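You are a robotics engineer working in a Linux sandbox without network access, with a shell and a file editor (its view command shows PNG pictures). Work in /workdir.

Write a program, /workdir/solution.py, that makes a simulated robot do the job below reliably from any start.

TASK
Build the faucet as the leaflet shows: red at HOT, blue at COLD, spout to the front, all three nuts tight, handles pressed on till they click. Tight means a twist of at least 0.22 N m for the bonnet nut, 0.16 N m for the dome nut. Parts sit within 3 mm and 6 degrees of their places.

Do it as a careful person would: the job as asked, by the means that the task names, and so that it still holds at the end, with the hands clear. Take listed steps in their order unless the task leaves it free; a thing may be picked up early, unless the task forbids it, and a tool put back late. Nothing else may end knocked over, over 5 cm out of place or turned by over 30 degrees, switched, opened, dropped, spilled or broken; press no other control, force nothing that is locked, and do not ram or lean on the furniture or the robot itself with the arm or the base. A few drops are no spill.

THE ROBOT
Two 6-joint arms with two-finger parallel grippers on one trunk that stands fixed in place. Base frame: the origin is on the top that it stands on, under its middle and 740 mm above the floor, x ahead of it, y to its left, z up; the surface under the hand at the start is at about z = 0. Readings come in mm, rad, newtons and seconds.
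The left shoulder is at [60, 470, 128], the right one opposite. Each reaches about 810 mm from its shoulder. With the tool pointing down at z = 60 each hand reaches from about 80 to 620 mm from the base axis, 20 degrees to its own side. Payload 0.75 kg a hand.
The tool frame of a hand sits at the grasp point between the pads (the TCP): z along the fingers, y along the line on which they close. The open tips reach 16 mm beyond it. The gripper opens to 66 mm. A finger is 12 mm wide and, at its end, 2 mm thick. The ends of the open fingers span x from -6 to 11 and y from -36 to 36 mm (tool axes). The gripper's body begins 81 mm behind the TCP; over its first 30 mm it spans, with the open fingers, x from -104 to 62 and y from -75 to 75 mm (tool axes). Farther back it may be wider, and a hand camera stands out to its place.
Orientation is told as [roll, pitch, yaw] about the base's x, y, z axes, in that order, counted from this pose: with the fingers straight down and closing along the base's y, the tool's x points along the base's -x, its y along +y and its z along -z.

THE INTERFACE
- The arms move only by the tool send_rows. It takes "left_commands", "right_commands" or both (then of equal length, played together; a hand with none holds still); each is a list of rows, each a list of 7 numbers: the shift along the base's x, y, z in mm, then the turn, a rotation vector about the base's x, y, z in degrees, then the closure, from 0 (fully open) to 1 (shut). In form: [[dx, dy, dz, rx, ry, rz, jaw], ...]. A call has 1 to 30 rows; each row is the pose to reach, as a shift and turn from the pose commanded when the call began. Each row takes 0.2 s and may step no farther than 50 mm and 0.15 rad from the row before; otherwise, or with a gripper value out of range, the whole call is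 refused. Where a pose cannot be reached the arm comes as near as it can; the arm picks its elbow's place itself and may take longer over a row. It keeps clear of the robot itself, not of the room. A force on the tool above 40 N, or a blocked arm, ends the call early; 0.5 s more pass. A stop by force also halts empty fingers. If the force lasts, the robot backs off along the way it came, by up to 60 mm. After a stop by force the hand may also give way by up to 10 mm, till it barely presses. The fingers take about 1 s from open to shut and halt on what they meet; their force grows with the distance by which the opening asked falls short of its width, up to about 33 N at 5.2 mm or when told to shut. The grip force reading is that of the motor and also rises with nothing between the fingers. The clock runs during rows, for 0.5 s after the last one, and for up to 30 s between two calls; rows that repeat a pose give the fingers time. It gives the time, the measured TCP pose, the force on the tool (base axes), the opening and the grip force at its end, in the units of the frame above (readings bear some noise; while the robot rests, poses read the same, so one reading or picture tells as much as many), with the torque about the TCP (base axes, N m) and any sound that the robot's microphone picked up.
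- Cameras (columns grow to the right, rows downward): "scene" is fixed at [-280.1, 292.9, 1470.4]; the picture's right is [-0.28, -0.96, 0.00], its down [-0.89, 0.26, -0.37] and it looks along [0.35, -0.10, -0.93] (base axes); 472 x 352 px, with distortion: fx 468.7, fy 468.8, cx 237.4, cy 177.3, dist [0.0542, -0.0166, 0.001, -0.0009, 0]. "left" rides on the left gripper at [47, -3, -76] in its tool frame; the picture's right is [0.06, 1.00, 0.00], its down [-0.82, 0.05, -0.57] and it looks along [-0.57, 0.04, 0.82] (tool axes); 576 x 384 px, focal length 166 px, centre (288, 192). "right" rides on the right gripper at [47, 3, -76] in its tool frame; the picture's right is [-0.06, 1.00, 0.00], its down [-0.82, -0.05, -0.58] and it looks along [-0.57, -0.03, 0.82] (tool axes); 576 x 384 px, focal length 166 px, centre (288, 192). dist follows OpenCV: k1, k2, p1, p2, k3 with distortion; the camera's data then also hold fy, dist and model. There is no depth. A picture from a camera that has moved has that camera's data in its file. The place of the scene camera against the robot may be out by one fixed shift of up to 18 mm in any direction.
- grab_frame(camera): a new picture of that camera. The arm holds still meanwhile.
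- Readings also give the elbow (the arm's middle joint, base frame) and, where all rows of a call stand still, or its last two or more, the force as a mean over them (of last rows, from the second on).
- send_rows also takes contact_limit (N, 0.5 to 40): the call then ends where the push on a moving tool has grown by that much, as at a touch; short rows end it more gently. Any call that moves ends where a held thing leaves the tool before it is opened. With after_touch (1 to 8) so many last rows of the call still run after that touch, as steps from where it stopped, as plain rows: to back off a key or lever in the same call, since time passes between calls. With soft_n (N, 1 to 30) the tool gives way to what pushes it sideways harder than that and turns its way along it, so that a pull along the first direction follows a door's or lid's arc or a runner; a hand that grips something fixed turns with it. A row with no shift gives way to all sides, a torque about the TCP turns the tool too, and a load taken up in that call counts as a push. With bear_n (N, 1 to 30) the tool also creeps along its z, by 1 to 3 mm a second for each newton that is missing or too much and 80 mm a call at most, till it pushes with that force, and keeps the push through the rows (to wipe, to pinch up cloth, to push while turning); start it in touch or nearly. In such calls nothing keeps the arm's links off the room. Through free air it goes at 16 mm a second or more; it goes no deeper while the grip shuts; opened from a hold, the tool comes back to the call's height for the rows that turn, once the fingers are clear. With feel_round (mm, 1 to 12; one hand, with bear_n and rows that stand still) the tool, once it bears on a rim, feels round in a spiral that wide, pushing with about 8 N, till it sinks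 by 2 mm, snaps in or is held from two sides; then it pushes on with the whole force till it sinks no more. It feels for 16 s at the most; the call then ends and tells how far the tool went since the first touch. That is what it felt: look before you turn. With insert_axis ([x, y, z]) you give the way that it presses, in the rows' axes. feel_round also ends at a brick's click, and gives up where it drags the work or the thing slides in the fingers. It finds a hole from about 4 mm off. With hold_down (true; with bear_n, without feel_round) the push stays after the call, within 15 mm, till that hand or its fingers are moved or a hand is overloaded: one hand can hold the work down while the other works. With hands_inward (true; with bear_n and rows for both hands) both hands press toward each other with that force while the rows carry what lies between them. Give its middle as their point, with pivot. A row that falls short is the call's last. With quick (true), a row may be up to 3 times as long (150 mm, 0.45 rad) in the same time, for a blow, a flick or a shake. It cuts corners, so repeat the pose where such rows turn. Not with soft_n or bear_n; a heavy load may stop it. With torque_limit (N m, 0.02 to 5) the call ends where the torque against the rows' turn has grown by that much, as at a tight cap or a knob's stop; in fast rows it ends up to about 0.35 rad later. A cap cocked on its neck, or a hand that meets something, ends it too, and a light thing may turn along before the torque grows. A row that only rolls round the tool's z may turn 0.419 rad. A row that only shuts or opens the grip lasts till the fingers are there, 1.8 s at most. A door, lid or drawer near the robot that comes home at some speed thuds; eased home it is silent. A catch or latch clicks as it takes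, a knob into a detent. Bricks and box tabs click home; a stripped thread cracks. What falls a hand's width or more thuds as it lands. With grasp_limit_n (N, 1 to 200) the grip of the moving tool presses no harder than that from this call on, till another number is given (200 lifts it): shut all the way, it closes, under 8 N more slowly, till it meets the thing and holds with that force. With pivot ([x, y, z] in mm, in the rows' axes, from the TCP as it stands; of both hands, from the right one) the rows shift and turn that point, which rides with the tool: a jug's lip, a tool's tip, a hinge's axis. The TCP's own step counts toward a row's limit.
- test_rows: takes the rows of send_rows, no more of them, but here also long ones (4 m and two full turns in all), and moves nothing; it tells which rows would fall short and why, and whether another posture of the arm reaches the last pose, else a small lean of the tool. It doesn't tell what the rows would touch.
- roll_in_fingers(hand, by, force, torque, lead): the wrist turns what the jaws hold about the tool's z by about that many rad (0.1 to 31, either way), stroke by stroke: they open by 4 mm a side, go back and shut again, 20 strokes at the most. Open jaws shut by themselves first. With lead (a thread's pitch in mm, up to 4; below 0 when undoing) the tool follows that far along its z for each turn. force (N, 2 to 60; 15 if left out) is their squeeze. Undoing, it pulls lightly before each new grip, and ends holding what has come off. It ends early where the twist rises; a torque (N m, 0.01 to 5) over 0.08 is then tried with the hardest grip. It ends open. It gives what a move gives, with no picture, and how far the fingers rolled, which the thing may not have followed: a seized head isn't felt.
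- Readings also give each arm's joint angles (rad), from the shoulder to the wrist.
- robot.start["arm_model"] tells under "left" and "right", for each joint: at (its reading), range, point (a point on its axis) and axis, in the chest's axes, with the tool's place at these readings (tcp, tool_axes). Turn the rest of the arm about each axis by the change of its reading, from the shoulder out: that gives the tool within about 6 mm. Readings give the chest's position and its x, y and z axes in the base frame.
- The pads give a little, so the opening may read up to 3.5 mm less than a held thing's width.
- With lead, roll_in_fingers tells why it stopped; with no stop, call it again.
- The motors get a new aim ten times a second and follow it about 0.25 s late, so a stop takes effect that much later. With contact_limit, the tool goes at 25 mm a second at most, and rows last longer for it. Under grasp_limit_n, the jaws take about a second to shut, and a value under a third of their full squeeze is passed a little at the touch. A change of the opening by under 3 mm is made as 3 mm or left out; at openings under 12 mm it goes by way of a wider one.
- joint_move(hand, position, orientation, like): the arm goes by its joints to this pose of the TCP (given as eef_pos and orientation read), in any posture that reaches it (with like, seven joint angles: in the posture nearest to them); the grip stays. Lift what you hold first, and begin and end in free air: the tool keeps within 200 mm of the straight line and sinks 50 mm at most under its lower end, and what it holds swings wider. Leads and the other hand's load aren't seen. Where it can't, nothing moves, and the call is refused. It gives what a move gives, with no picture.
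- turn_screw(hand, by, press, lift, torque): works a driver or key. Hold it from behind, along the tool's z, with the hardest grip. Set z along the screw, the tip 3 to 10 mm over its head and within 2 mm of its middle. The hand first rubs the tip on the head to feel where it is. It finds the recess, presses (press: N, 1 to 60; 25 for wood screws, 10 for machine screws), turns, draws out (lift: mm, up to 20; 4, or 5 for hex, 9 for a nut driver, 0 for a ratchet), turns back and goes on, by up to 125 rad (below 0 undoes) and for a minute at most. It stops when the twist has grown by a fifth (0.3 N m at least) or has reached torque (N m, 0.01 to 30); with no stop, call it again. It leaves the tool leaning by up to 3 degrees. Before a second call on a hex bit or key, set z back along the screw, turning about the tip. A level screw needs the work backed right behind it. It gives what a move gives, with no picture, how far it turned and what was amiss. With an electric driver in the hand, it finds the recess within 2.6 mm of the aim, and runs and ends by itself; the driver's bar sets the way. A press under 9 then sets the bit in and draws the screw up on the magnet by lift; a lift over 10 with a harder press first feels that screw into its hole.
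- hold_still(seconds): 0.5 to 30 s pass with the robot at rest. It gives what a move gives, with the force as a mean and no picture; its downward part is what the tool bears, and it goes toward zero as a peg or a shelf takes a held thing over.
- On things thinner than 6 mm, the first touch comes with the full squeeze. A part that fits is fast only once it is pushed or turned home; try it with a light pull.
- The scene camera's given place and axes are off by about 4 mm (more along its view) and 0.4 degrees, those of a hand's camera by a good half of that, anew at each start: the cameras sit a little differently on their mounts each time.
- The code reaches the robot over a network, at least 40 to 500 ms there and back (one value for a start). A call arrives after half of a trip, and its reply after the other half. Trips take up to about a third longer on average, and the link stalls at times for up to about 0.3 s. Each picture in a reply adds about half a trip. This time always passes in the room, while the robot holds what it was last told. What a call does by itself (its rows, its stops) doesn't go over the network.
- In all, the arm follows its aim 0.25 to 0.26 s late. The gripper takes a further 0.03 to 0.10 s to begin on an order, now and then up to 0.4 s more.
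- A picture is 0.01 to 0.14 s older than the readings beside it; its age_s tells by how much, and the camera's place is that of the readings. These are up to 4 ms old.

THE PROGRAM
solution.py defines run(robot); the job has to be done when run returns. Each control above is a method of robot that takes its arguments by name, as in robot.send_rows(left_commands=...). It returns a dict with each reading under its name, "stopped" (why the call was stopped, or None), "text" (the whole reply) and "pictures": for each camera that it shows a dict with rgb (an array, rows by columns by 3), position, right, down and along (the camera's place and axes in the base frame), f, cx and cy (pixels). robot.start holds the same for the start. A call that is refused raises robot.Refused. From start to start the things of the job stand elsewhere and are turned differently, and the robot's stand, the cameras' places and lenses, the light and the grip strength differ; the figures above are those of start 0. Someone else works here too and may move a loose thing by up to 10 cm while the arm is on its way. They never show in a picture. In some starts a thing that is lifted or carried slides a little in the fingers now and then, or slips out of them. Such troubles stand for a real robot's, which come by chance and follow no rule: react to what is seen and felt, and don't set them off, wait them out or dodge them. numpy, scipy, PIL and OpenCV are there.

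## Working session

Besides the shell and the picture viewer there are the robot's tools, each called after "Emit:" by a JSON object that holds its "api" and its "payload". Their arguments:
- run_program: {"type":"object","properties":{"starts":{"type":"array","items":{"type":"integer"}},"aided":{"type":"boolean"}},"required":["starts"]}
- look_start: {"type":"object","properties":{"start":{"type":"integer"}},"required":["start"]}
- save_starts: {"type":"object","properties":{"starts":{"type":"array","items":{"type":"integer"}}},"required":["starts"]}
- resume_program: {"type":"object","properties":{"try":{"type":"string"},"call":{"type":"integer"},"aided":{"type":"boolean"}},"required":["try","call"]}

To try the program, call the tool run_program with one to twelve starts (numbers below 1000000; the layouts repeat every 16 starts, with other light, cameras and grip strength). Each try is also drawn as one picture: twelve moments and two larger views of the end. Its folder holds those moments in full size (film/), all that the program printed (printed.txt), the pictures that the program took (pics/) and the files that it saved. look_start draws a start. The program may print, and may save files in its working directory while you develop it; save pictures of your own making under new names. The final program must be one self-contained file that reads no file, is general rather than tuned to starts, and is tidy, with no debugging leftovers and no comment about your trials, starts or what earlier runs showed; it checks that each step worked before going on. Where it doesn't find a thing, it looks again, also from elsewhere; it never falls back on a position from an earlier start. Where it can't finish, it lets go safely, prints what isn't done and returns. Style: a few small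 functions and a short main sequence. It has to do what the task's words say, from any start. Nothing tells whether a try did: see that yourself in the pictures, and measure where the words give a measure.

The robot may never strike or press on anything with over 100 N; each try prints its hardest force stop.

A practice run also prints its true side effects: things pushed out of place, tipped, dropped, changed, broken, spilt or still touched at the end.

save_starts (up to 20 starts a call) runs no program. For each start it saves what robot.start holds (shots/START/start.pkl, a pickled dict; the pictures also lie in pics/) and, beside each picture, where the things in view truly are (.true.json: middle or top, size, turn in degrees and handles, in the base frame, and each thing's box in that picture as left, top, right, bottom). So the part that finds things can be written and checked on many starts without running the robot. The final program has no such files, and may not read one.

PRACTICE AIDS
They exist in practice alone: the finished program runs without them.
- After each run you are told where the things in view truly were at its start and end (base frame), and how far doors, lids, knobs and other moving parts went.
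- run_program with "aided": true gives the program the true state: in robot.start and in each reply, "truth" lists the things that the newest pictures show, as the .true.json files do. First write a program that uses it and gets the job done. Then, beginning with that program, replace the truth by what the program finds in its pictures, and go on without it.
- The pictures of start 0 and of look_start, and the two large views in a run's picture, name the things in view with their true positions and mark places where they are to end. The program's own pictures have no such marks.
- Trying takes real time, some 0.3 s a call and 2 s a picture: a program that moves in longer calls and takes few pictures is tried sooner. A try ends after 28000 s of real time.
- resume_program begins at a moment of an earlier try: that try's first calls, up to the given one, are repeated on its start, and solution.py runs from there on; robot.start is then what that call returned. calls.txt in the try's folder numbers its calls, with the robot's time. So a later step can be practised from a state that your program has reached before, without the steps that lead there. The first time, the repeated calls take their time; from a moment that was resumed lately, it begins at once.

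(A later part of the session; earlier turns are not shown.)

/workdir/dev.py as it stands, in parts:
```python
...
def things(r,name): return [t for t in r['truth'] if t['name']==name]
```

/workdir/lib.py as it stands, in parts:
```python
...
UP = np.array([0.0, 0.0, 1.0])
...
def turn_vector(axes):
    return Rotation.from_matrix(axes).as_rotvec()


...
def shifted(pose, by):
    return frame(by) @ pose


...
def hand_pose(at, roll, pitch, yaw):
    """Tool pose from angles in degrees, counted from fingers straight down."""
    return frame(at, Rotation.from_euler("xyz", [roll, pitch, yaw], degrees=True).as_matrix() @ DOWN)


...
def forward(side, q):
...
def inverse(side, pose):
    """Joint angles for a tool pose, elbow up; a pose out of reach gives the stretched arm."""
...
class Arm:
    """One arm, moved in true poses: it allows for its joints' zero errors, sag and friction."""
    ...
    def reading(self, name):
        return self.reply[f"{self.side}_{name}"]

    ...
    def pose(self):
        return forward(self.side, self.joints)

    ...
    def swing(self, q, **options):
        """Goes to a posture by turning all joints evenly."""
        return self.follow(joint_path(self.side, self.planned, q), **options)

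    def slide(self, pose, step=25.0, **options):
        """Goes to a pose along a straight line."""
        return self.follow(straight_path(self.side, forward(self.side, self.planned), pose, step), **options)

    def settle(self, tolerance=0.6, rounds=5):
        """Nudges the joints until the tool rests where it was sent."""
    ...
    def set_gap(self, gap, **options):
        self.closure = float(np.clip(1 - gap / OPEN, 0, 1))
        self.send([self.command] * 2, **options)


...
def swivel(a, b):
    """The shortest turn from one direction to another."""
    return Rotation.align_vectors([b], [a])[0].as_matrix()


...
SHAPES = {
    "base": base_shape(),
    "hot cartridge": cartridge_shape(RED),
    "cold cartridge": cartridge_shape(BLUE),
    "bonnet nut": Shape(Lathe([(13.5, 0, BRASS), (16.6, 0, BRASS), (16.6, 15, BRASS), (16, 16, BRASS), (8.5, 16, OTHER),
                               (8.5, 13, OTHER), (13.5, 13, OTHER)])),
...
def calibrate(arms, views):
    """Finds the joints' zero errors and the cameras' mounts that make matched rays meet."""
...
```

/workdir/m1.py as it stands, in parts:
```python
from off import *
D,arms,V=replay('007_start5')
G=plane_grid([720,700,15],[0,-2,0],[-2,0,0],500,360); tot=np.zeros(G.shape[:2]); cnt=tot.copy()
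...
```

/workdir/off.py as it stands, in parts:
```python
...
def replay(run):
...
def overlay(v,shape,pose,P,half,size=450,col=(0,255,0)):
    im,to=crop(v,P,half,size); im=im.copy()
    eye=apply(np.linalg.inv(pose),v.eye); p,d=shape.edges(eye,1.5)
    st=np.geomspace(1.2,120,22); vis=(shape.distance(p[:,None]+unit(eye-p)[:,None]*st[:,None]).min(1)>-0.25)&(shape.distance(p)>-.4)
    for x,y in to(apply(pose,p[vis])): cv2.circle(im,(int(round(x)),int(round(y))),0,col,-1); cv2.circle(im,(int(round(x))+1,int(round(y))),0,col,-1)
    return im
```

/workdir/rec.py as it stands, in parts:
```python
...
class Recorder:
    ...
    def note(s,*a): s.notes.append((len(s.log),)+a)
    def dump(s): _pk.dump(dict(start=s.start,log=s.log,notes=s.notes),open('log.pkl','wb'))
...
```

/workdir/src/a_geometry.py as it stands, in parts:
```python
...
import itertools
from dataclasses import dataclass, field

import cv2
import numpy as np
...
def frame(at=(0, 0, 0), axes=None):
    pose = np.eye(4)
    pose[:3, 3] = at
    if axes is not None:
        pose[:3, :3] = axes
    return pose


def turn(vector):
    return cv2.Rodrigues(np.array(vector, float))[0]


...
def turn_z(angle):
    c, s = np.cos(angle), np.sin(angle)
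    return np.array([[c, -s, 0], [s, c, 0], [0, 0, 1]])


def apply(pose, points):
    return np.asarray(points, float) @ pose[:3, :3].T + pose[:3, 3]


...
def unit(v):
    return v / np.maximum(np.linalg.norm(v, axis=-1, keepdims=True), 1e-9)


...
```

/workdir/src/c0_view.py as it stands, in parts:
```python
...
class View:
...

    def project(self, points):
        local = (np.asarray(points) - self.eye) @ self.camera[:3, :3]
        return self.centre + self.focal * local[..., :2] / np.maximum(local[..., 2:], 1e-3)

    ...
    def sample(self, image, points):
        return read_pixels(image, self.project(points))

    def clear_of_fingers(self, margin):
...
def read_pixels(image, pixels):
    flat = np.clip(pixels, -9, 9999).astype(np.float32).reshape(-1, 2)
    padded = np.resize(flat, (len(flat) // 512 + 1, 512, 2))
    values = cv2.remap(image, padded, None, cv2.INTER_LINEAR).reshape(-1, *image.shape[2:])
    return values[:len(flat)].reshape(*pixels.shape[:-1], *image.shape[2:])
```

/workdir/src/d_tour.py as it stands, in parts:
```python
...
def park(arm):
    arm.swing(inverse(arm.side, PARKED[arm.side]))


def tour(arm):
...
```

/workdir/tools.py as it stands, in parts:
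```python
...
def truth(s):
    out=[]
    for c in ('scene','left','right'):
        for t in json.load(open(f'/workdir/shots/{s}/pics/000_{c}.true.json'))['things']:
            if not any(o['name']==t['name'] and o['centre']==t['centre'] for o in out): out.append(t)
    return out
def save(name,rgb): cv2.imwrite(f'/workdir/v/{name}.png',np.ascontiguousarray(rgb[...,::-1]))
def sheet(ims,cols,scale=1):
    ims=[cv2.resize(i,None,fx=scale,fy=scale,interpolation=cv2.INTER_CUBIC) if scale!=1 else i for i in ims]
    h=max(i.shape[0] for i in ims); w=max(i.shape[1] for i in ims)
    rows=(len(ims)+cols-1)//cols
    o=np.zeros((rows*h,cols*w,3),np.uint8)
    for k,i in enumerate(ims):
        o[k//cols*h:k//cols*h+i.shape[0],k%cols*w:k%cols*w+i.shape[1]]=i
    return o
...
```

```bash
cd /workdir; cat src/c3_calib.py src/d_tour.py rec.py exp.py off.py tools.py build.sh
```

```text
# ------------------------------------------------------------- calibration

def plane_grid(origin, across, up, width, height):
    columns, rows = np.meshgrid(np.arange(width), np.arange(height))
    return np.array(origin) + columns[..., None] * np.array(across) + rows[..., None] * np.array(up)


def plane_features(view, grid):
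    """Features of the picture as laid flat on a plane: their cells, turns, descriptors and rays."""
    grey = cv2.cvtColor(view.rgb, cv2.COLOR_RGB2GRAY)
    grey = cv2.convertScaleAbs(grey, alpha=230 / np.percentile(grey, 99))
    mask = cv2.erode(view.sample(view.clear_of_fingers(10), grid), np.ones((9, 9)))
    keys, descriptors = cv2.SIFT_create(900, contrastThreshold=0.02).detectAndCompute(view.sample(grey, grid), mask)
    if len(keys) < 10:
        return None
    cells = np.array([key.pt for key in keys]) - 0.25
    points = grid[0, 0] + cells @ [grid[0, 1] - grid[0, 0], grid[1, 0] - grid[0, 0]]
    return cells, np.radians([key.angle for key in keys]), descriptors, view.local_rays(view.project(points))


def match_features(a, b):
    """Pairs of rays to the same spots of a plane, from two pictures."""
    near = (np.linalg.norm(a[0][:, None] - b[0], axis=2) < 90) & (np.abs(wrap(a[1][:, None] - b[1])) < 0.5)
    best = cv2.BFMatcher().knnMatch(a[2], b[2], 2, mask=near.astype(np.uint8))
    pairs = np.array([(m[0].queryIdx, m[0].trainIdx) for m in best if len(m) == 2 and m[0].distance < 0.72 * m[1].distance])
    if len(pairs) < 12:
        return None
    inliers = cv2.findHomography(a[0][pairs[:, 0]], b[0][pairs[:, 1]], cv2.RANSAC, 2.5)[1]
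    if inliers is None or inliers.sum() < 12:
        return None
    pairs = pairs[inliers.ravel() > 0]
    return a[3][pairs[:, 0]], b[3][pairs[:, 1]]


def shared_rays(views):
    """All matches among the views: the two views' numbers and the two rays of each."""
    leaflet = plane_grid([500, 480, -30], [0, -1.2, 0], [0.41, 0, 1.13], 500, 280)
    table = plane_grid([0, 680, 15], [0, -1.5, 0], [1.5, 0, 0], 800, 420)
    found = []
    for grid in (leaflet, table):
        features = [plane_features(view, grid) for view in views]
        for i, j in itertools.combinations(range(len(views)), 2):
            rays = features[i] and features[j] and match_features(features[i], features[j])
            if rays:
                found.append((np.tile([i, j], (len(rays[0]), 1)), *rays))
    if not found:
        raise Trouble("the pictures have nothing in common")
    return [np.concatenate(column) for column in zip(*found)]


def calibrate(arms, views):
    """Finds the joints' zero errors and the cameras' mounts that make matched rays meet."""
    pairs, first, second = shared_rays(views)
    spread = np.tile([0.04] * 6 + [2.5] * 3 + [0.005] * 3, len(arms))

    def misses(x):
        for arm, errors in zip(arms, (x * spread).reshape(len(arms), -1)):
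            arm.errors = errors
        for view in views:
            view.locate()
        cameras = np.array([view.camera for view in views])[pairs]
        a = np.einsum("nij,nj->ni", cameras[:, 0, :3, :3], first)
        b = np.einsum("nij,nj->ni", cameras[:, 1, :3, :3], second)
        base = unit(cameras[:, 1, :3, 3] - cameras[:, 0, :3, 3])
        normal = np.cross(base, a)
        return (normal * b).sum(1) / np.sqrt((normal ** 2).sum(1) + (np.cross(base, b) ** 2).sum(1))

    x = np.concatenate([arm.errors for arm in arms]) / spread
    for noise in (0.05, 0.015, 0.005, 0.002):
        x = least_squares(lambda v: np.r_[misses(v) / noise, 0.5 * v], x, loss="cauchy", max_nfev=12).x
    good = np.abs(misses(x)) < 0.004
    return np.bincount(pairs[good].ravel(), minlength=len(views))


TOURS = {
    "left": [((330, 490, 250), 0, 12, 0), ((480, 460, 240), 0, 0, 10), ((440, 400, 240), -10, -12, -15),
             ((430, 330, 250), 12, 0, -110), ((480, 200, 250), 8, -10, 10), ((370, 70, 240), -10, 0, 55),
             ((200, 140, 230), 10, 0, -120), ((200, 260, 230), 0, 5, 0), ((350, 250, 220), -12, 0, -25),
             ((330, 450, 250), -8, 0, 70)],
    "right": [((540, -190, 230), 0, -15, 5), ((450, -60, 240), 10, -18, 50), ((290, -30, 230), -8, -8, 10),
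              ((190, -130, 220), 0, 0, 45), ((190, -170, 230), 0, 0, 170), ((330, -130, 230), 12, 0, 140),
              ((480, -150, 230), -12, -12, 80), ((380, -190, 220), 10, 0, 15)],
}
PARKED = {"left": hand_pose((330, 440, 270), 0, 0, 0), "right": hand_pose((350, -430, 270), 0, 0, 0)}


def park(arm):
    arm.swing(inverse(arm.side, PARKED[arm.side]))


def tour(arm):
    views = []
    for stop in TOURS[arm.side]:
        arm.swing(inverse(arm.side, hand_pose(*stop)), rest=2)
        views.append(arm.look())
    park(arm)
    return views


import pickle as _pk, time as _time
class Recorder:
    def __init__(s, robot):
        s.robot=robot; s.start=robot.start; s.Refused=robot.Refused; s.log=[]; s.notes=[]; s.truth={}
    def __getattr__(s, name):
        def call(**kw):
            r=getattr(s.robot,name)(**kw); s.log.append((name,kw,r)); return r
        return call
    def note(s,*a): s.notes.append((len(s.log),)+a)
    def dump(s): _pk.dump(dict(start=s.start,log=s.log,notes=s.notes),open('log.pkl','wb'))
def true_things(robot,name):
    for _,_,r in reversed([(0,0,robot.start)]+robot.log):
        t=[t for t in r.get('truth',[]) if t['name']==name]
        if t: return t
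    return []
def run(robot):
    robot=Recorder(robot)
    try: main(robot)
    finally: robot.dump()
def main(robot):
    L,R=Arm(robot,'left'),Arm(robot,'right')
    park(R); views=tour(L)+tour(R)
    robot.grab_frame(camera='scene')
    calibrate([L,R],views)
    for a in (L,R): robot.note('errors',a.side,a.errors.copy())
"""offline helpers: rebuild Views from a run's log"""
from lib import *
from tools import *
np.set_printoptions(precision=2,suppress=True,linewidth=200)
class FakeRobot:
    def __init__(s,start): s.start=start
def replay(run):
    D=pickle.load(open(f'/workdir/runs/{run}/log.pkl','rb'))
    rb=FakeRobot(D['start']); arms={s:Arm(rb,s) for s in('left','right')}
    for n in D['notes']:
        if n[1]=='errors': arms[n[2]].errors=n[3]
    tags={n[0]-1:n[3] for n in D['notes'] if n[1]=='view'}
    views=[]
    for i,(name,kw,r) in enumerate(D['log']):
        if name=='grab_frame':
            if kw['camera']=='scene': continue
            a=arms[kw['camera']]; v=View(a,r['pictures'][a.side]); v.tag=tags.get(i,''); v.call=i+1; v.truth=r.get('truth'); views.append(v)
        elif name!='test_rows':
            for a in arms.values(): a.reply=r
    return D,arms,views
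def crop(v,P,half,size=400,img=None):
    """undistorted virtual-camera crop centred on point P, upright; half = half width in mm"""
    P=np.array(P,float); z=unit(P-v.eye); x=unit(np.cross(z,UP)) if abs(z[2])<0.97 else unit(np.cross(z,-v.camera[:3,1])); y=np.cross(z,x)
    g=np.linspace(-half,half,size); G=P+g[None,:,None]*x+g[:,None,None]*y
    px=v.project(G).astype(np.float32)
    im=cv2.remap(v.rgb if img is None else img,px[...,0],px[...,1],cv2.INTER_CUBIC)
    def to(Q):
        d=np.asarray(Q,float)-v.eye; d=d*((P-v.eye)@z/(d@z))[...,None]+v.eye-P
        return (np.stack([d@x,d@y],-1)+half)/(2*half)*(size-1)
    return im,to
def overlay(v,shape,pose,P,half,size=450,col=(0,255,0)):
    im,to=crop(v,P,half,size); im=im.copy()
    eye=apply(np.linalg.inv(pose),v.eye); p,d=shape.edges(eye,1.5)
    st=np.geomspace(1.2,120,22); vis=(shape.distance(p[:,None]+unit(eye-p)[:,None]*st[:,None]).min(1)>-0.25)&(shape.distance(p)>-.4)
    for x,y in to(apply(pose,p[vis])): cv2.circle(im,(int(round(x)),int(round(y))),0,col,-1); cv2.circle(im,(int(round(x))+1,int(round(y))),0,col,-1)
    return im
import pickle, json, glob, numpy as np, cv2
def load(s): return pickle.load(open(f'/workdir/shots/{s}/start.pkl','rb'))
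def truth(s):
    out=[]
    for c in ('scene','left','right'):
        for t in json.load(open(f'/workdir/shots/{s}/pics/000_{c}.true.json'))['things']:
            if not any(o['name']==t['name'] and o['centre']==t['centre'] for o in out): out.append(t)
    return out
def save(name,rgb): cv2.imwrite(f'/workdir/v/{name}.png',np.ascontiguousarray(rgb[...,::-1]))
def sheet(ims,cols,scale=1):
    ims=[cv2.resize(i,None,fx=scale,fy=scale,interpolation=cv2.INTER_CUBIC) if scale!=1 else i for i in ims]
    h=max(i.shape[0] for i in ims); w=max(i.shape[1] for i in ims)
    rows=(len(ims)+cols-1)//cols
    o=np.zeros((rows*h,cols*w,3),np.uint8)
    for k,i in enumerate(ims):
        o[k//cols*h:k//cols*h+i.shape[0],k%cols*w:k%cols*w+i.shape[1]]=i
    return o
def proj(c,P):
    d=np.asarray(P,float)-c['position']
    x=d@c['right'];y=d@c['down'];z=d@c['along']
    x=x/z;y=y/z
    if 'dist' in c:
        k1,k2,p1,p2,k3=c['dist'];r=x*x+y*y;s=1+k1*r+k2*r*r+k3*r**3
        x,y=x*s+2*p1*x*y+p2*(r+2*x*x),y*s+p1*(r+2*y*y)+2*p2*x*y
    return np.stack([c['cx']+c['f']*x,c['cy']+c.get('fy',c['f'])*y],-1)
def topview(c,z=0,x0=-150,x1=800,y0=-400,y1=800,res=2):
    X,Y=np.meshgrid(np.arange(x1,x0,-res),np.arange(y1,y0,-res),indexing='ij')
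    uv=proj(c,np.stack([X,Y,X*0+z],-1)).astype(np.float32)
    return cv2.remap(c['rgb'],uv[...,0],uv[...,1],cv2.INTER_CUBIC)
#!/bin/bash
# ./build.sh [extra files]: lib.py = sources, solution.py = sources + extras
cd /workdir; cat src/*.py > lib.py; cat lib.py "$@" > solution.py
```

View /workdir/start0/pics/000_scene.png

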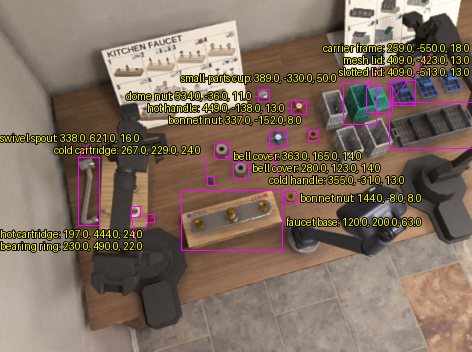

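```bash
cd /workdir; cat > /tmp/a.py <<'E'
from off import *
for t in truth(5): print({k:v for k,v in t.items() if k!='box'})
D,arms,views=replay('007_start5')
print([ (v.tag,v.call) for v in views])
ims=[v.rgb for v in views[:10]]
save('a',sheet(ims[:6],3))
E
OMP_NUM_THREADS=1 PYTHONPATH=. python /tmp/a.py; ls runs; ls runs/007_start5
```

```text
002_start1
003_start3
004_start6
005_start10
006_start5
006_start9
007_start5
008_start0
008_start1
008_start2
008_start3
008_start4
008_start6
008_start7
008_start8
009_start10
009_start11
009_start12
009_start13
009_start14
009_start15
009_start21
009_start9
calls.txt
film
film.png
log.pkl
pics
printed.txt
solution.pyTraceback (most recent call last):
  File "/tmp/a.py", line 1, in <module>
    from off import *
  File "/workdir/off.py", line 2, in <module>
    from lib import *
  File "/workdir/lib.py", line 8, in <module>
    import cv2
ModuleNotFoundError: No module named 'cv2'
```

```bash
cd /workdir; echo $PYTHONPATH; cat > py <<'E'
#!/bin/bash
cd /workdir; OMP_NUM_THREADS=1 OPENBLAS_NUM_THREADS=1 PYTHONPATH=/workdir:$PYTHONPATH exec python "$@"
E
chmod +x py; ./py /tmp/a.py
```

```text
{'name': 'faucet base', 'centre': [356.0, 152.0, 63.0], 'size': [300.0, 110.0, 126.0], 'yaw': -91.0, 'tilt': 0, 'foot_top_z': [0.0, 126.0]}
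{'name': 'hot cartridge', 'centre': [184.0, 266.0, 24.0], 'size': [22.0, 22.0, 48.0], 'yaw': 94.0, 'tilt': 0, 'foot_top_z': [0.0, 49.0]}
{'name': 'bell cover', 'centre': [173.0, 156.0, 14.0], 'size': [51.0, 51.0, 28.0], 'yaw': 169.0, 'tilt': 0, 'foot_top_z': [0.0, 28.0]}
{'name': 'cold cartridge', 'centre': [244.0, 155.0, 24.0], 'size': [22.0, 22.0, 48.0], 'yaw': 130.0, 'tilt': 0, 'foot_top_z': [0.0, 49.0]}
{'name': 'bell cover', 'centre': [244.0, 30.0, 14.0], 'size': [51.0, 51.0, 28.0], 'yaw': 87.0, 'tilt': 0, 'foot_top_z': [0.0, 28.0]}
{'name': 'bearing ring', 'centre': [261.0, 405.0, 22.0], 'size': [39.0, 39.0, 4.0], 'yaw': -80.0, 'tilt': 0, 'foot_top_z': [20.0, 24.0]}
{'name': 'swivel spout', 'centre': [346.0, 495.0, 57.0], 'size': [39.0, 221.0, 91.0], 'yaw': -80.0, 'tilt': 0, 'foot_top_z': [12.0, 103.0]}
{'name': 'bonnet nut', 'centre': [159.0, -28.0, 8.0], 'size': [34.0, 34.0, 16.0], 'yaw': 38.0, 'tilt': 0, 'foot_top_z': [0.0, 16.0]}
{'name': 'hot handle', 'centre': [444.0, -181.0, 13.0], 'size': [60.0, 60.0, 26.0], 'yaw': -80.0, 'tilt': 0, 'foot_top_z': [0.0, 26.0]}
{'name': 'bonnet nut', 'centre': [257.0, -77.0, 8.0], 'size': [34.0, 34.0, 16.0], 'yaw': -70.0, 'tilt': 0, 'foot_top_z': [0.0, 16.0]}
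{'name': 'cold handle', 'centre': [338.0, -92.0, 13.0], 'size': [60.0, 60.0, 26.0], 'yaw': -37.0, 'tilt': 0, 'foot_top_z': [0.0, 26.0]}
{'name': 'dome nut', 'centre': [539.0, -80.0, 11.0], 'size': [39.0, 39.0, 22.0], 'yaw': -83.0, 'tilt': 0, 'foot_top_z': [0.0, 22.0]}
{'name': 'small-parts cup', 'centre': [389.0, -380.0, 50.0], 'size': [58.0, 90.0, 100.0], 'yaw': -92.0, 'tilt': 0, 'foot_top_z': [0.0, 100.0]}
{'name': 'mesh lid', 'centre': [409.0, -473.0, 13.0], 'size': [58.0, 90.0, 26.0], 'yaw': -87.0, 'tilt': 0, 'foot_top_z': [0.0, 26.0]}
{'name': 'slotted lid', 'centre': [409.0, -563.0, 13.0], 'size': [58.0, 90.0, 26.0], 'yaw': -88.0, 'tilt': 0, 'foot_top_z': [0.0, 26.0]}
{'name': 'cutlery cup', 'centre': [249.0, -380.0, 50.0], 'size': [58.0, 90.0, 100.0], 'yaw': -88.0, 'tilt': 0, 'foot_top_z': [0.0, 100.0]}
[('', 3), ('', 5), ('', 7), ('', 9), ('', 11), ('', 13), ('', 15), ('', 17), ('', 20), ('', 22), ('', 24), ('', 26), ('', 28), ('', 30), ('finger', 35), ('finger', 37), ('finger', 39), ('finger', 41), ('finger', 43), ('pose', 48), ('grip', 52), ('grip', 55), ('pose', 59), ('grip', 62), ('grip', 65), ('seat', 73), ('seat', 78), ('seat', 83), ('seat', 86), ('post', 91), ('post', 95), ('post', 98), ('post', 101), ('seat', 106), ('seat', 109), ('seat', 112), ('seat', 115), ('cartridge', 120), ('cartridge', 123), ('cartridge', 127), ('cartridge', 132), ('bell', 139), ('bell', 143), ('bell', 146), ('bell', 151), ('ring', 157), ('ring', 162), ('ring', 165), ('spout', 172), ('spout', 177), ('spout', 180), ('spout', 186), ('spout', 190), ('spout', 195), ('nut', 203), ('nut', 206), ('nut', 209), ('nut', 212), ('handle', 219), ('handle', 222), ('handle', 225), ('handle', 230), ('dome', 237), ('dome', 241)]
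```

View /workdir/v/a.png

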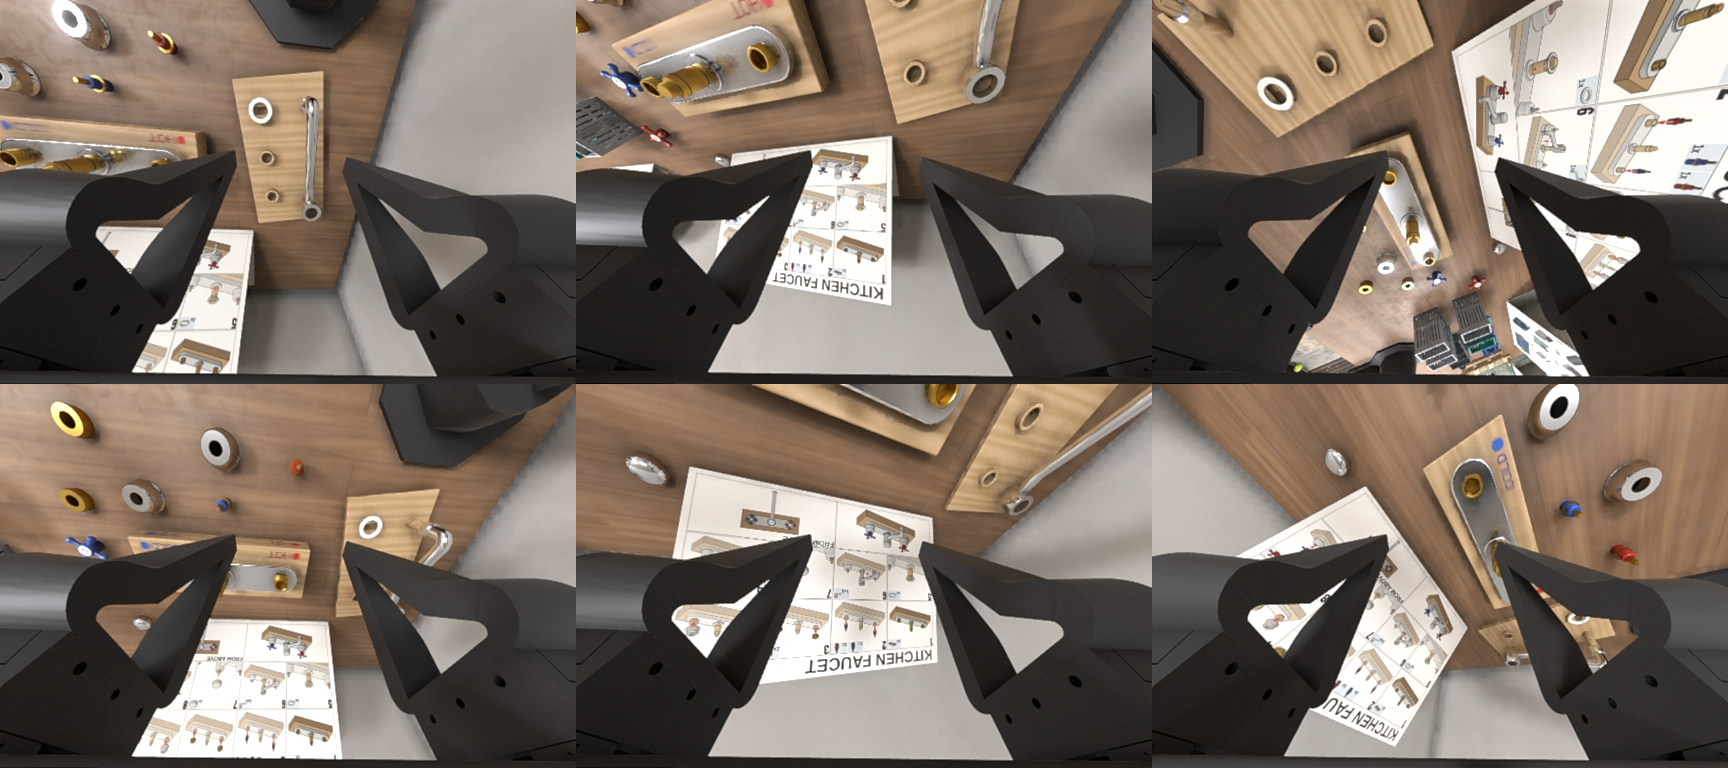

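```bash
cd /workdir; cat > src/c4_fit.py <<'E'
# ----------------------------------------------------------- model fitting

SIGHT_STEPS = np.geomspace(1.2, 130, 24)


@dataclass
class Thing:
    name: str
    pose: np.ndarray
    shape: Shape = None
    score: float = 0.0

    def __post_init__(self):
        self.shape = self.shape or SHAPES[self.name]

    @property
    def at(self):
        return self.pose[:3, 3]

    @property
    def axis(self):
        return self.pose[:3, 2]

    @property
    def middle(self):
        return apply(self.pose, self.shape.middle)

    def moved(self, pose):
        return Thing(self.name, pose, self.shape)

    def distance(self, points):
        return self.shape.distance((points - self.at) @ self.pose[:3, :3])


def in_sight(view, points, things):
    """Which points the view shows, unhidden by the fingers or the things."""
    seen = view.sample(view.free, points) > 0
    for thing in things:
        rays = unit(view.eye - points)
        along = np.maximum(((thing.middle - points) * rays).sum(1), 0)
        near = seen & (np.linalg.norm(points + along[:, None] * rays - thing.middle, axis=1) < thing.shape.size)
        if near.any():
            depth = thing.distance(points[near, None] + rays[near, None] * SIGHT_STEPS[:, None])
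            seen[near] = (depth.min(1) > -0.25) & (thing.distance(points[near]) > -0.4)
    return seen


def visible_edges(thing, view, others):
    step = np.clip(np.linalg.norm(thing.middle - view.eye) / 70, 1.2, 4)
    points, directions = thing.shape.edges(apply(np.linalg.inv(thing.pose), view.eye), step)
    seen = in_sight(view, apply(thing.pose, points), [thing, *others])
    return points[seen], directions[seen]


def edge_pixels(view, pose, points, directions):
    """Where edges lie in the picture, and their normals there."""
    pixels = view.project(apply(pose, points))
    return pixels, unit(view.project(apply(pose, points + 0.1 * directions)) - pixels)[:, ::-1] * [1, -1]


def edge_strength(view, pixels, normals, offsets):
    """How clearly the picture has an edge with these normals, 0 to 1, at offsets along them."""
    slopes = read_pixels(view.slopes, pixels[:, None] + offsets[:, None] * normals[:, None])
    n = normals[:, None, None].astype(np.float32)
    across = ((slopes[..., :3] * n[..., 0] + slopes[..., 3:] * n[..., 1]) ** 2).sum(-1)
    strength = np.sqrt(np.maximum(across - 2 * ((slopes ** 2).sum(-1) - across), 0))
    return strength / (strength + 0.04)


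def nearest_edges(view, pixels, normals, reach):
    """For each model point, the offset to the picture's best edge nearby, and that edge's strength."""
    offsets = np.arange(-2 * reach - 1, 2 * reach + 1.01, 0.5)
    strength = edge_strength(view, pixels, normals, offsets)
    before, here, after = strength[:, :-2], strength[:, 1:-1], strength[:, 2:]
    merit = here * ((here > before) & (here >= after)) * np.exp(-0.25 * (offsets[1:-1] / reach) ** 2)
    best = np.arange(len(pixels)), merit.argmax(1)
    refine = 0.25 * (after - before)[best] / np.maximum((2 * here - before - after)[best], 1e-4)
    return offsets[1:-1][best[1]] + np.clip(refine, -0.3, 0.3), merit[best]


def fit(thing, views, spread, others=(), axes=np.eye(3), reaches=(3, 2, 1.2, 0.8)):
    """Moves a thing until its edges lie on those of the pictures.

    The spread tells how far it may shift along, and turn about, each of the axes."""
    basis = np.kron(np.eye(2), axes) * spread
    start, centre, x = thing, thing.middle, np.zeros(6)
    for reach in reaches:
        edges = [visible_edges(thing, view, others) for view in views]
        for _ in range(2):
            rows, misses, weights = [np.zeros((0, 6))], [[]], [[]]
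            for view, (points, directions) in zip(views, edges):
                if len(points) > 5:
                    pixels, normals = edge_pixels(view, thing.pose, points, directions)
                    miss, weight = nearest_edges(view, pixels, normals, reach)
                    world = apply(thing.pose, points)
                    pull = np.column_stack([((view.project(world + 0.1 * e) - pixels) * normals).sum(1) * 10 for e in np.eye(3)])
                    rows.append(np.hstack([pull, np.cross(world - thing.middle, pull)]) @ basis)
                    misses.append(miss)
                    weights.append(weight ** 2)
            rows, misses, weights = map(np.concatenate, (rows, misses, weights))
            step = np.zeros(6)
            for _ in range(5):
                weighted = rows.T * weights / (1 + ((misses - rows @ step) / (0.5 * reach)) ** 2)
                step = np.linalg.solve(weighted @ rows + np.eye(6), weighted @ misses - x)
            x += step
            twist = basis @ x
            thing = start.moved(frame(centre + twist[:3], turn(twist[3:])) @ frame(-centre) @ start.pose)
    return thing


E
python - <<'E'
import re
p='/workdir/src/c0_view.py'
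s=open(p).read()
s=s.replace('''    def project(self, points):''','''    @cached_property
    def free(self):
        return self.clear_of_fingers(2)

    @cached_property
    def logs(self):
        return np.log(cv2.GaussianBlur(self.rgb.astype(np.float32), (0, 0), 0.6) + 20)

    @cached_property
    def slopes(self):
        return np.dstack([cv2.Scharr(self.logs, -1, *order, scale=1 / 32) for order in ((1, 0), (0, 1))])

    def project(self, points):''',1)
s=s.replace('''    values = cv2.remap(image, padded, None, cv2.INTER_LINEAR).reshape(-1, *image.shape[2:])
''','''    values = cv2.remap(image, padded, None, cv2.INTER_LINEAR).reshape(-1, *image.shape[2:])
''')
open(p,'w').write(s)
p='/workdir/src/a_geometry.py'
s=open(p).read()
s=s.replace("from dataclasses import dataclass, field\n","from dataclasses import dataclass, field\nfrom functools import cached_property\n")
open(p,'w').write(s)
E
./build.sh rec.py exp.py
cat >> off.py <<'E'
TOURLOG={int(p.split('start')[1])%16:p.split('/')[-1] for p in glob.glob('/workdir/runs/00[89]_start*')}
def true_pose(t):
    n={'faucet base':'base','swivel spout':'spout'}.get(t['name'],t['name'])
    if n not in SHAPES: return None
    c=t['centre']; z=t['foot_top_z'][0]; a=turn_z(np.radians(t['yaw']))
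    if n=='spout':
        a=turn_z(np.radians(t['yaw']-90)); return Thing(n,frame(np.array([c[0],c[1],z])-a@[91,0,0],a))
    return Thing(n,frame([c[0],c[1],z],a))
E
cat > /tmp/a.py <<'E'
from off import *
import time
for s in range(16):
    D,arms,views=replay(TOURLOG[s])
    T=[(t,true_pose(t)) for t in truth(s)]; T=[(t,p) for t,p in T if p]
    out=[]
    t0=time.time()
    for t,th in T:
        if t['tilt']>5: continue
        oth=[p for _,p in T if p is not th]
        vs=sorted([v for v in views if in_sight(v,th.middle[None]+[0,0,30],[])[0]],key=lambda v:np.linalg.norm(v.eye-th.middle))[:6]
        f=fit(th,vs,[5,5,3,0,0,0.1],oth)
        d=f.at-th.at
        out.append(f"{th.name[:1]}{th.name.split()[-1][:2]}{len(vs)} {d[0]:.1f},{d[1]:.1f},{d[2]:.1f}")
    print(s,f'{time.time()-t0:.1f}s',' | '.join(out))
E
./py /tmp/a.py
```

```text
0 1.1s bba3 0.1,1.0,1.3 | hca4 3.3,0.2,-0.5 | bco6 -0.6,-0.9,0.1 | cca6 0.8,-0.4,-0.1 | bco6 -0.0,-1.2,-0.1 | bri3 3.2,-0.1,-0.3 | bnu6 -1.8,0.6,0.4 | hha6 -2.2,-2.5,0.2 | bnu6 -1.8,-1.2,1.0 | cha6 -1.7,-1.9,0.1 | dnu6 -0.9,-3.1,-1.7
1 1.3s bba6 2.3,-3.3,2.1 | hca6 2.8,-2.7,1.1 | bco6 1.9,-2.9,1.3 | cca6 2.9,-1.3,-3.8 | bco3 2.2,-1.8,1.3 | bri3 4.2,-2.9,1.1 | ssp5 -0.0,2.1,0.8 | bnu6 1.6,-2.3,1.7 | hha6 0.9,-3.4,2.5 | bnu6 0.7,-3.0,2.2 | cha6 1.9,-3.3,1.9 | dnu6 1.9,-4.5,1.5
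2 0.9s bba4 0.2,-0.3,3.8 | hca4 -0.7,0.6,3.4 | bco6 2.6,2.5,7.4 | cca6 0.4,2.3,-2.2 | bco6 2.3,1.2,6.9 | bri4 -0.6,1.2,4.7 | bnu6 3.3,0.8,-1.3 | hha4 3.7,3.6,8.3 | bnu6 4.2,2.1,4.4 | cha6 1.9,2.7,9.4 | dnu6 3.3,2.7,6.0
3 1.1s bba6 -1.3,-0.9,0.7 | hca5 -1.4,-0.9,-1.6 | bco4 -0.5,-0.7,-0.1 | cca6 -1.0,-0.8,0.5 | bco6 -0.7,-1.0,-0.1 | bri4 -1.2,-0.6,0.2 | ssp3 -0.6,0.0,0.8 | bnu6 -1.0,-1.1,0.9 | hha5 -0.5,-1.9,1.6 | bnu6 -0.1,-0.7,-1.2 | cha6 -0.3,-0.8,0.4 | dnu6 -0.1,0.4,-1.7
4 1.2s bba6 -2.1,1.6,4.0 | hca6 -1.6,1.2,2.2 | bco6 -1.7,1.1,4.5 | bco6 -1.3,0.5,2.7 | bri4 -1.2,0.9,2.7 | ssp4 -1.4,0.6,3.9 | bnu6 -0.3,0.5,4.3 | hha6 -0.0,0.3,3.6 | bnu6 -1.2,0.6,3.0 | cha6 -1.4,1.0,5.0 | dnu6 -1.0,0.2,4.4
5 1.2s bba6 -0.4,1.8,0.4 | hca4 -0.9,1.3,0.0 | bco5 -0.9,0.9,-0.3 | cca6 -0.4,1.5,0.3 | bco6 0.3,0.2,-0.8 | bri3 -1.4,1.4,0.8 | ssp3 -1.4,1.7,0.6 | bnu6 -0.1,-0.3,0.0 | hha4 1.0,0.7,0.6 | bnu6 0.9,0.5,-1.2 | cha6 0.6,0.5,-0.3 | dnu6 0.4,3.0,-1.1
6 1.1s bba6 2.3,5.9,2.3 | hca6 2.4,6.3,-1.5 | bco6 1.6,5.4,0.9 | cca2 0.3,3.3,0.9 | bco3 2.4,5.3,1.0 | bri4 0.1,-1.8,1.0 | ssp4 -0.6,-1.5,-0.0 | bnu6 2.5,4.9,2.6 | hha3 2.4,3.2,4.7 | bnu6 -0.6,-2.0,2.5 | cha6 4.0,5.0,2.4 | dnu6 3.3,6.1,1.1
7 1.4s bba6 -1.0,3.8,2.7 | hca5 -1.1,1.8,-2.8 | bco6 -1.6,-1.9,2.0 | cca6 -4.5,1.0,0.4 | bco6 1.5,4.0,4.3 | bri5 0.1,1.5,1.2 | ssp6 -3.4,3.9,-2.4 | bnu6 2.6,2.8,4.4 | hha6 5.9,3.7,0.2 | bnu6 3.4,4.3,3.8 | cha5 4.2,2.2,-1.4 | dnu5 4.7,6.6,-0.8
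8 1.4s bba6 1.0,-0.5,2.6 | hca6 1.4,0.1,0.3 | bco6 0.9,-1.2,1.0 | cca6 1.2,0.6,2.6 | bco6 1.5,-0.1,1.6 | bri4 1.0,0.3,1.4 | ssp4 1.2,0.9,3.0 | bnu6 1.8,-1.3,1.3 | hha6 2.5,-0.7,0.6 | bnu6 1.2,-0.9,1.0 | cha6 1.9,-0.2,1.0 | dnu6 2.0,-0.6,-1.0
9 1.3s bba6 -5.0,1.1,1.3 | hca4 -3.0,1.1,2.6 | bco6 -2.8,0.9,-2.7 | bco3 -7.5,2.0,1.8 | bri4 1.8,-0.0,0.1 | ssp6 -4.7,0.5,-1.2 | bnu6 -0.6,2.5,-0.9 | hha5 -4.4,0.2,-1.4 | bnu6 -0.5,0.3,-1.8 | cha6 -7.7,0.5,1.1 | dnu6 0.1,1.7,2.4
10 1.2s bba6 2.3,-0.4,0.8 | hca6 2.4,-0.4,-0.5 | bco6 2.8,-0.2,0.1 | cca6 2.8,-0.0,0.2 | bco6 3.0,0.4,0.6 | bri3 2.7,-0.8,0.8 | ssp3 2.7,0.3,0.5 | bnu6 3.0,-0.9,0.4 | hha6 3.0,0.0,0.7 | bnu6 2.6,-1.2,0.6 | cha6 2.5,-0.5,0.3 | dnu6 2.6,-0.2,-0.3
11 1.2s bba5 2.9,-3.1,3.4 | hca6 5.4,-5.5,-7.7 | bco6 5.1,-2.6,2.4 | cca4 3.5,-2.5,1.9 | bco4 7.5,-1.5,2.5 | bri4 2.5,-1.4,5.9 | ssp3 3.3,-0.9,2.1 | bnu3 5.0,-1.1,3.2 | hha6 2.0,-4.1,2.9 | bnu6 2.8,-2.3,2.4 | cha6 3.6,-5.1,3.1 | dnu6 2.3,-3.6,-1.2
12 1.2s bba6 -0.5,-1.2,3.9 | hca5 -0.3,-0.4,3.8 | bco6 -0.1,-0.6,5.3 | cca6 -0.1,-0.2,3.4 | bco6 -0.1,-0.5,2.0 | bri3 0.1,-0.8,2.0 | ssp3 0.9,0.2,4.7 | bnu6 -0.4,0.3,2.3 | hha5 -0.1,0.0,5.5 | bnu6 0.8,-1.1,4.6 | cha6 -0.1,-1.1,4.8 | dnu6 0.8,-0.8,2.6
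13 1.3s bba6 1.0,-4.7,2.4 | hca6 -0.1,-5.3,1.6 | bco4 -2.2,-2.0,2.6 | cca5 -0.0,-3.4,2.5 | bco6 -0.9,-4.3,-3.3 | bri3 -0.6,0.9,1.8 | ssp4 3.3,-0.3,1.4 | bnu6 -1.9,-3.2,3.2 | hha6 -1.2,-3.6,1.6 | bnu6 -2.8,-1.9,3.3 | cha6 -3.6,-5.8,3.3 | dnu6 -1.8,-1.1,-0.4
14 1.1s bba6 -1.2,-1.1,-0.2 | hca6 -0.7,-0.3,-1.4 | bco5 0.1,1.7,-1.1 | bco6 -0.8,0.8,0.0 | bri4 -2.7,-1.3,0.4 | ssp3 -2.7,-0.7,0.6 | bnu6 0.5,0.6,-0.9 | hha6 1.1,1.0,-0.2 | bnu6 0.2,1.2,0.7 | cha6 0.2,1.1,-0.0 | dnu6 0.3,2.6,-4.9
15 1.0s bba6 -0.4,-0.5,1.8 | hca6 0.3,-0.8,1.9 | bco6 0.8,-1.5,2.3 | cca3 0.3,-0.6,0.2 | bco6 -0.9,0.1,-0.2 | bri4 1.2,-0.7,1.3 | bnu6 -0.1,0.1,1.4 | hha4 -0.8,-1.2,1.3 | bnu6 -0.1,-0.1,1.4 | cha6 -0.8,-1.2,2.4 | dnu6 0.1,-1.7,1.6
```

```bash
cd /workdir; cat > /tmp/a.py <<'E'
from off import *
D,arms,views=replay('007_start5')
T=[true_pose(t) for t in truth(5)]; T=[p for p in T if p]
ims=[]
base=T[0]
vs=[v for v in views if v.tag in('seat','post')]
base=fit(base,vs,[5,5,3,0.02,0.02,0.1]); print(base.pose)
for v in [vs[1],vs[2],vs[5],vs[9]]:
    P=apply(base.pose,[0,0,70]) if v.tag=='post' else min((apply(base.pose,[x,0,58]) for x in(-101.6,101.6)),key=lambda p:np.linalg.norm(p-v.eye))
    ims.append(overlay(v,base.shape,base.pose,P,62,450))
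vs=[v for v in views if v.tag=='bell']
for b in T:
    if b.name=='bell cover':
        print(b.at,[np.round(v.tool[:3,3]) for v in vs], [[t['centre'] for t in v.truth if t['name']=='bell cover'] for v in vs])
b=[b for b in T if b.name=='bell cover'][0]
for v in vs:
    c=min((t['centre'] for t in v.truth if t['name']=='bell cover'),key=lambda c:np.linalg.norm(c-v.tool[:3,3]))
    f=fit(b.moved(frame([c[0],c[1],0])),[v],[3,3,1,0,0,0]); print(f.at)
    ims.append(overlay(v,f.shape,f.pose,f.middle,36,450))
save('a',sheet(ims,4))
E
./py /tmp/a.py
```

```text
[[ -0.01   1.     0.01 355.98]
 [ -1.    -0.01   0.   153.62]
 [  0.    -0.01   1.     0.29]
 [  0.     0.     0.     1.  ]]
[173. 156.   0.] [array([243.,  31.,  47.]), array([244.,  30.,  51.]), array([246.,  30.,  48.]), array([244.,  31.,  44.])] [[[173.0, 156.0, 14.0], [244.0, 30.0, 14.0]], [[173.0, 156.0, 14.0], [202.0, 86.0, 14.0]], [[173.0, 156.0, 14.0], [202.0, 86.0, 14.0]], [[173.0, 156.0, 14.0], [202.0, 86.0, 14.0]]]
[244.  30.   0.] [array([243.,  31.,  47.]), array([244.,  30.,  51.]), array([246.,  30.,  48.]), array([244.,  31.,  44.])] [[[173.0, 156.0, 14.0], [244.0, 30.0, 14.0]], [[173.0, 156.0, 14.0], [202.0, 86.0, 14.0]], [[173.0, 156.0, 14.0], [202.0, 86.0, 14.0]], [[173.0, 156.0, 14.0], [202.0, 86.0, 14.0]]]
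[244.62  31.32   0.63]
[203.    86.37   0.1 ]
[203.01  86.72   1.37]
[203.04  86.72   1.21]
```

View /workdir/v/a.png

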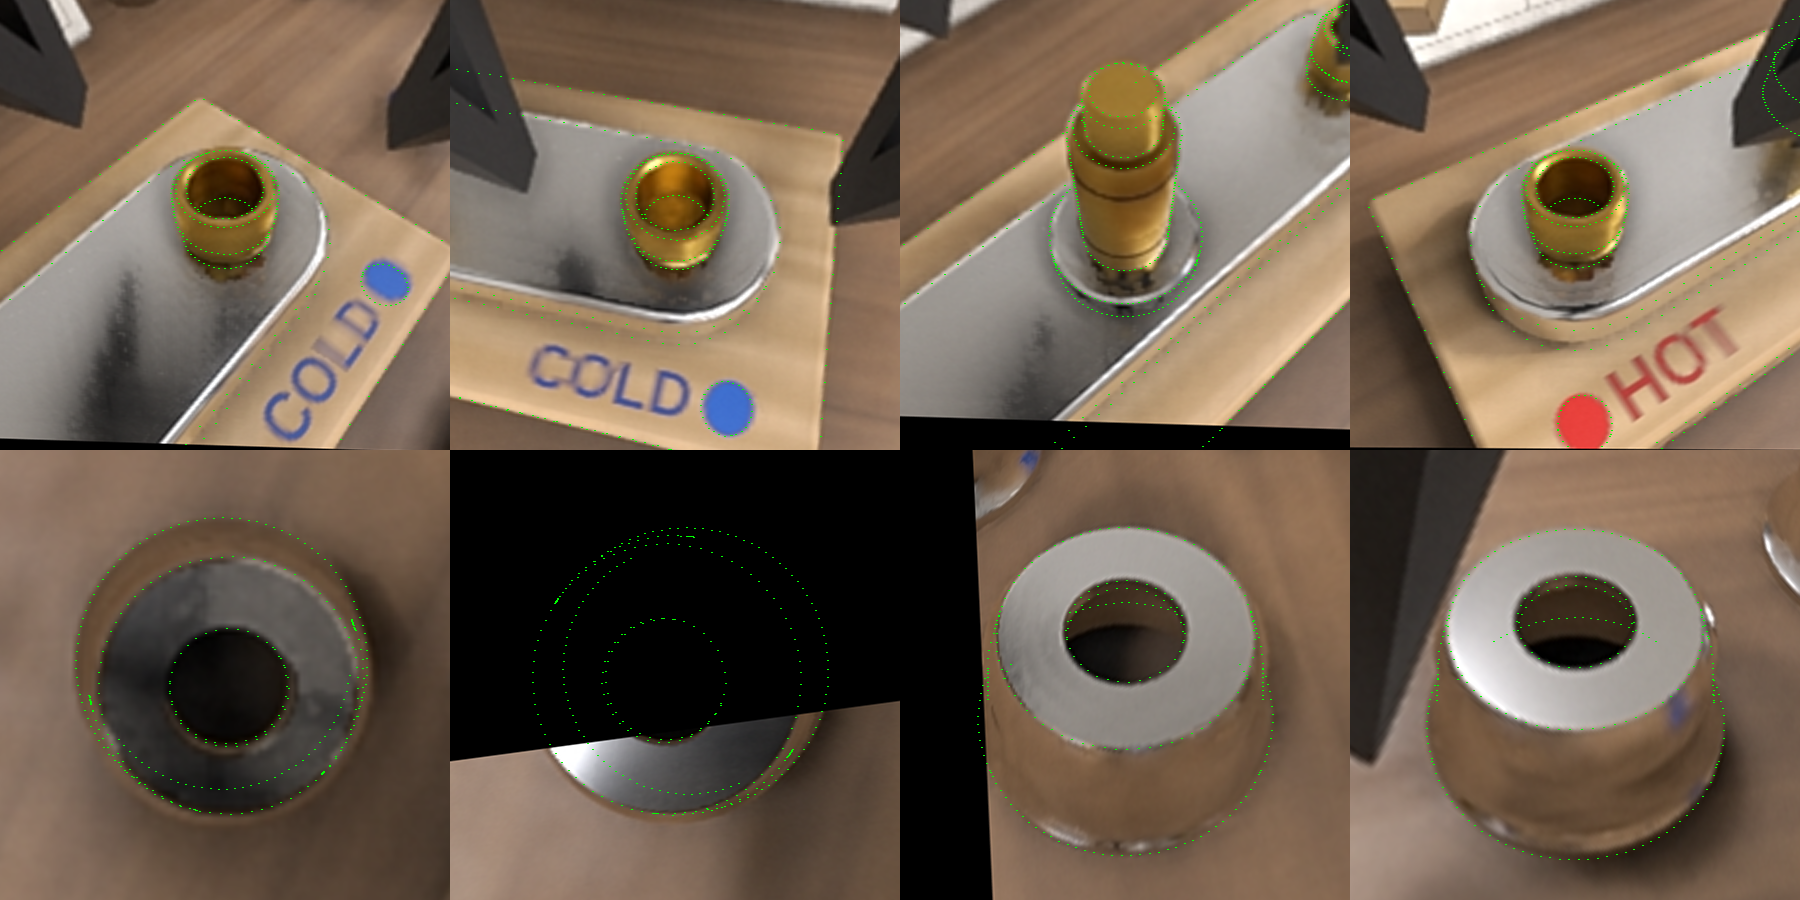

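```bash
cd /workdir; cat > exp.py <<'E'
np.set_printoptions(precision=1,suppress=True,linewidth=200)
def tp(t):
    n={'faucet base':'base','swivel spout':'spout'}.get(t['name'],t['name'])
    if n not in SHAPES: return None
    c=t['centre']; z=t['foot_top_z'][0]; a=turn_z(np.radians(t['yaw']))
    if n=='spout':
        a=turn_z(np.radians(t['yaw']-90)); return Thing(n,frame(np.array([c[0],c[1],z])-a@[91,0,0],a))
    return Thing(n,frame([c[0],c[1],z],a))
def look(a,tag):
    v=a.look(); a.robot.note('view',a.side,tag); v.truth=a.robot.log[-1][2].get('truth',[]); return v
def tr(v,name,P):
    t=[t for t in v.truth if t['name']==name]
    if not t: return None
    return min(t,key=lambda t:np.linalg.norm(np.array(t['centre'])-P))
def st(a,tag):
    r=a.reply; p=a.pose; c=forward(a.side,a.planned)
    print(f"  {tag}: t={r['t']:.0f} at",p[:3,3],'miss',p[:3,3]-c[:3,3],np.degrees(turn_vector(p[:3,:3]@c[:3,:3].T)),'F',np.array(a.reading('contact_force')),'Tz %.2f'%a.reading('ft_torque')[2],'gap',a.gap,'grip',a.reading('gripper_force'),r['stopped'] or '',{k:r[k] for k in r if 'sound' in k})
def go(a,pose,z=200):
    p=forward(a.side,a.planned)
    if p[2,3]<z: a.slide(shifted(p,[0,0,z-p[2,3]]),rest=0)
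    a.swing(inverse(a.side,shifted(pose,[0,0,max(z-pose[2,3],0)])),rest=0); a.slide(pose)
def pick(a,th,tipz,yaw,opening=66,top=60):
    for k in range(3):
        go(a,hand_pose([th.at[0],th.at[1],th.at[2]+top+16],0,0,yaw),120 if k else 200); a.set_gap(opening)
        v=look(a,'pre '+th.name); t=tr(v,{'spout':'swivel spout'}.get(th.name,th.name),th.middle); n=tp(t)
        moved=np.linalg.norm(n.at-th.at)>8
        th=fit(n,[v],[4,4,1,0,0,0.1]); print(th.name,'fit',th.at,'true',n.at)
        if not moved: break
    g=hand_pose(th.at+[0,0,tipz+16],0,0,yaw)
    a.slide(shifted(g,[0,0,8])); a.slide(g); st(a,'down'); a.settle(); st(a,'settled')
    a.set_gap(0); st(a,'shut')
    hold=np.linalg.inv(a.pose)@th.pose
    a.slide(shifted(g,[0,0,70])); st(a,'lifted')
    return th.moved(hold)
def inhand(a,held,v):
    f=fit(held.moved(v.tool@held.pose),[v],[2,1.5,2,0.03,0.06,0],axes=v.tool[:3,:3])
    h=f.moved(np.linalg.inv(v.tool)@f.pose); print('  in hand',h.at,np.degrees(h.axis[:2]),'was',held.at); return h
def align(a,held,base,local,yaw,above):
    """local = foot's place on the base"""
    for h in (above+30,above+8):
        P=apply(base.pose,local)+[0,0,h]
        g=hand_pose([0,0,0],0,0,yaw); g[:3,:3]=swivel(g[:3,:3]@held.axis,UP)@g[:3,:3]; g[:3,3]=P-g[:3,:3]@held.at
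        if h>above+20: go(a,g,190)
        else: a.slide(g)
        a.settle(); v=look(a,'over '+held.name); held=inhand(a,held,v)
        base=fit(base,[v],[3,3,2,0,0,0.02],[held.moved(v.tool@held.pose)]); print('  base',base.at)
    P=apply(base.pose,local)
    g=hand_pose([0,0,0],0,0,yaw); g[:3,:3]=swivel(g[:3,:3]@held.axis,UP)@g[:3,:3]; g[:3,3]=P-g[:3,:3]@held.at
    a.slide(shifted(g,[0,0,above+3])); a.settle(0.4); st(a,'aligned')
    return held,base,g
def run(robot):
    robot=Recorder(robot)
    try: main(robot)
    finally: robot.dump()
def setup(robot):
    L,R=Arm(robot,'left'),Arm(robot,'right')
    park(R); views=tour(L)+tour(R)
    calibrate([L,R],views)
    for a in (L,R): robot.note('errors',a.side,a.errors.copy())
    T=[tp(t) for t in robot.grab_frame(camera='scene')['truth']]; T=[t for t in T if t]
    G=lambda n:[t for t in T if t.name==n]
    return L,R,G,fit(G('base')[0],views,[5,5,3,0,0,0.1])
def show(a,name,P,tag):
    v=look(a,tag); print('  TRUE',tag,{k:x for k,x in (tr(v,name,P) or {}).items() if k not in('box','size')}); return v
E
cat > e1.py <<'E'
def main(robot):
    L,R,G,base=setup(robot)
    for name,x in (('hot cartridge',-101.6),('cold cartridge',101.6)):
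        held=pick(L,G(name)[0],21,0,50)
        held,base,g=align(L,held,base,[x,0,58],0,17)
        for z in (14,10,6,3,0,-3,-6):
            L.slide(shifted(g,[0,0,z]),step=3,rest=2); st(L,f'z{z}')
        v=show(L,name,g[:3,3],'pushed'); inhand(L,held,v)
        L.slide(shifted(g,[0,0,-1])); L.set_gap(45); L.slide(shifted(g,[0,0,50]))
        v=show(L,name,g[:3,3],'left')
    nut=G('bonnet nut')[0]
    held=pick(L,nut,2,-60)
    held,base,g=align(L,held,base,[-101.6,0,64],0,43)
    for z in (35,25,20,16,13,11,9,7,5,3):
        L.slide(shifted(g,[0,0,z]),step=3,rest=2); st(L,f'z{z}')
        if L.pose[2,3]-g[2,3]-z>3: break
    v=show(L,'bonnet nut',g[:3,3],'on thread'); inhand(L,held,v)
    for k in range(3):
        L.reply=robot.roll_in_fingers(hand='left',by=10,force=15,torque=0.3,lead=1.5); print(L.reply['text']); st(L,'rolled')
        v=show(L,'bonnet nut',g[:3,3],'rolled')
E
./build.sh rec.py exp.py e1.py; ./py -c "import solution"
```

```text
(no output)
```

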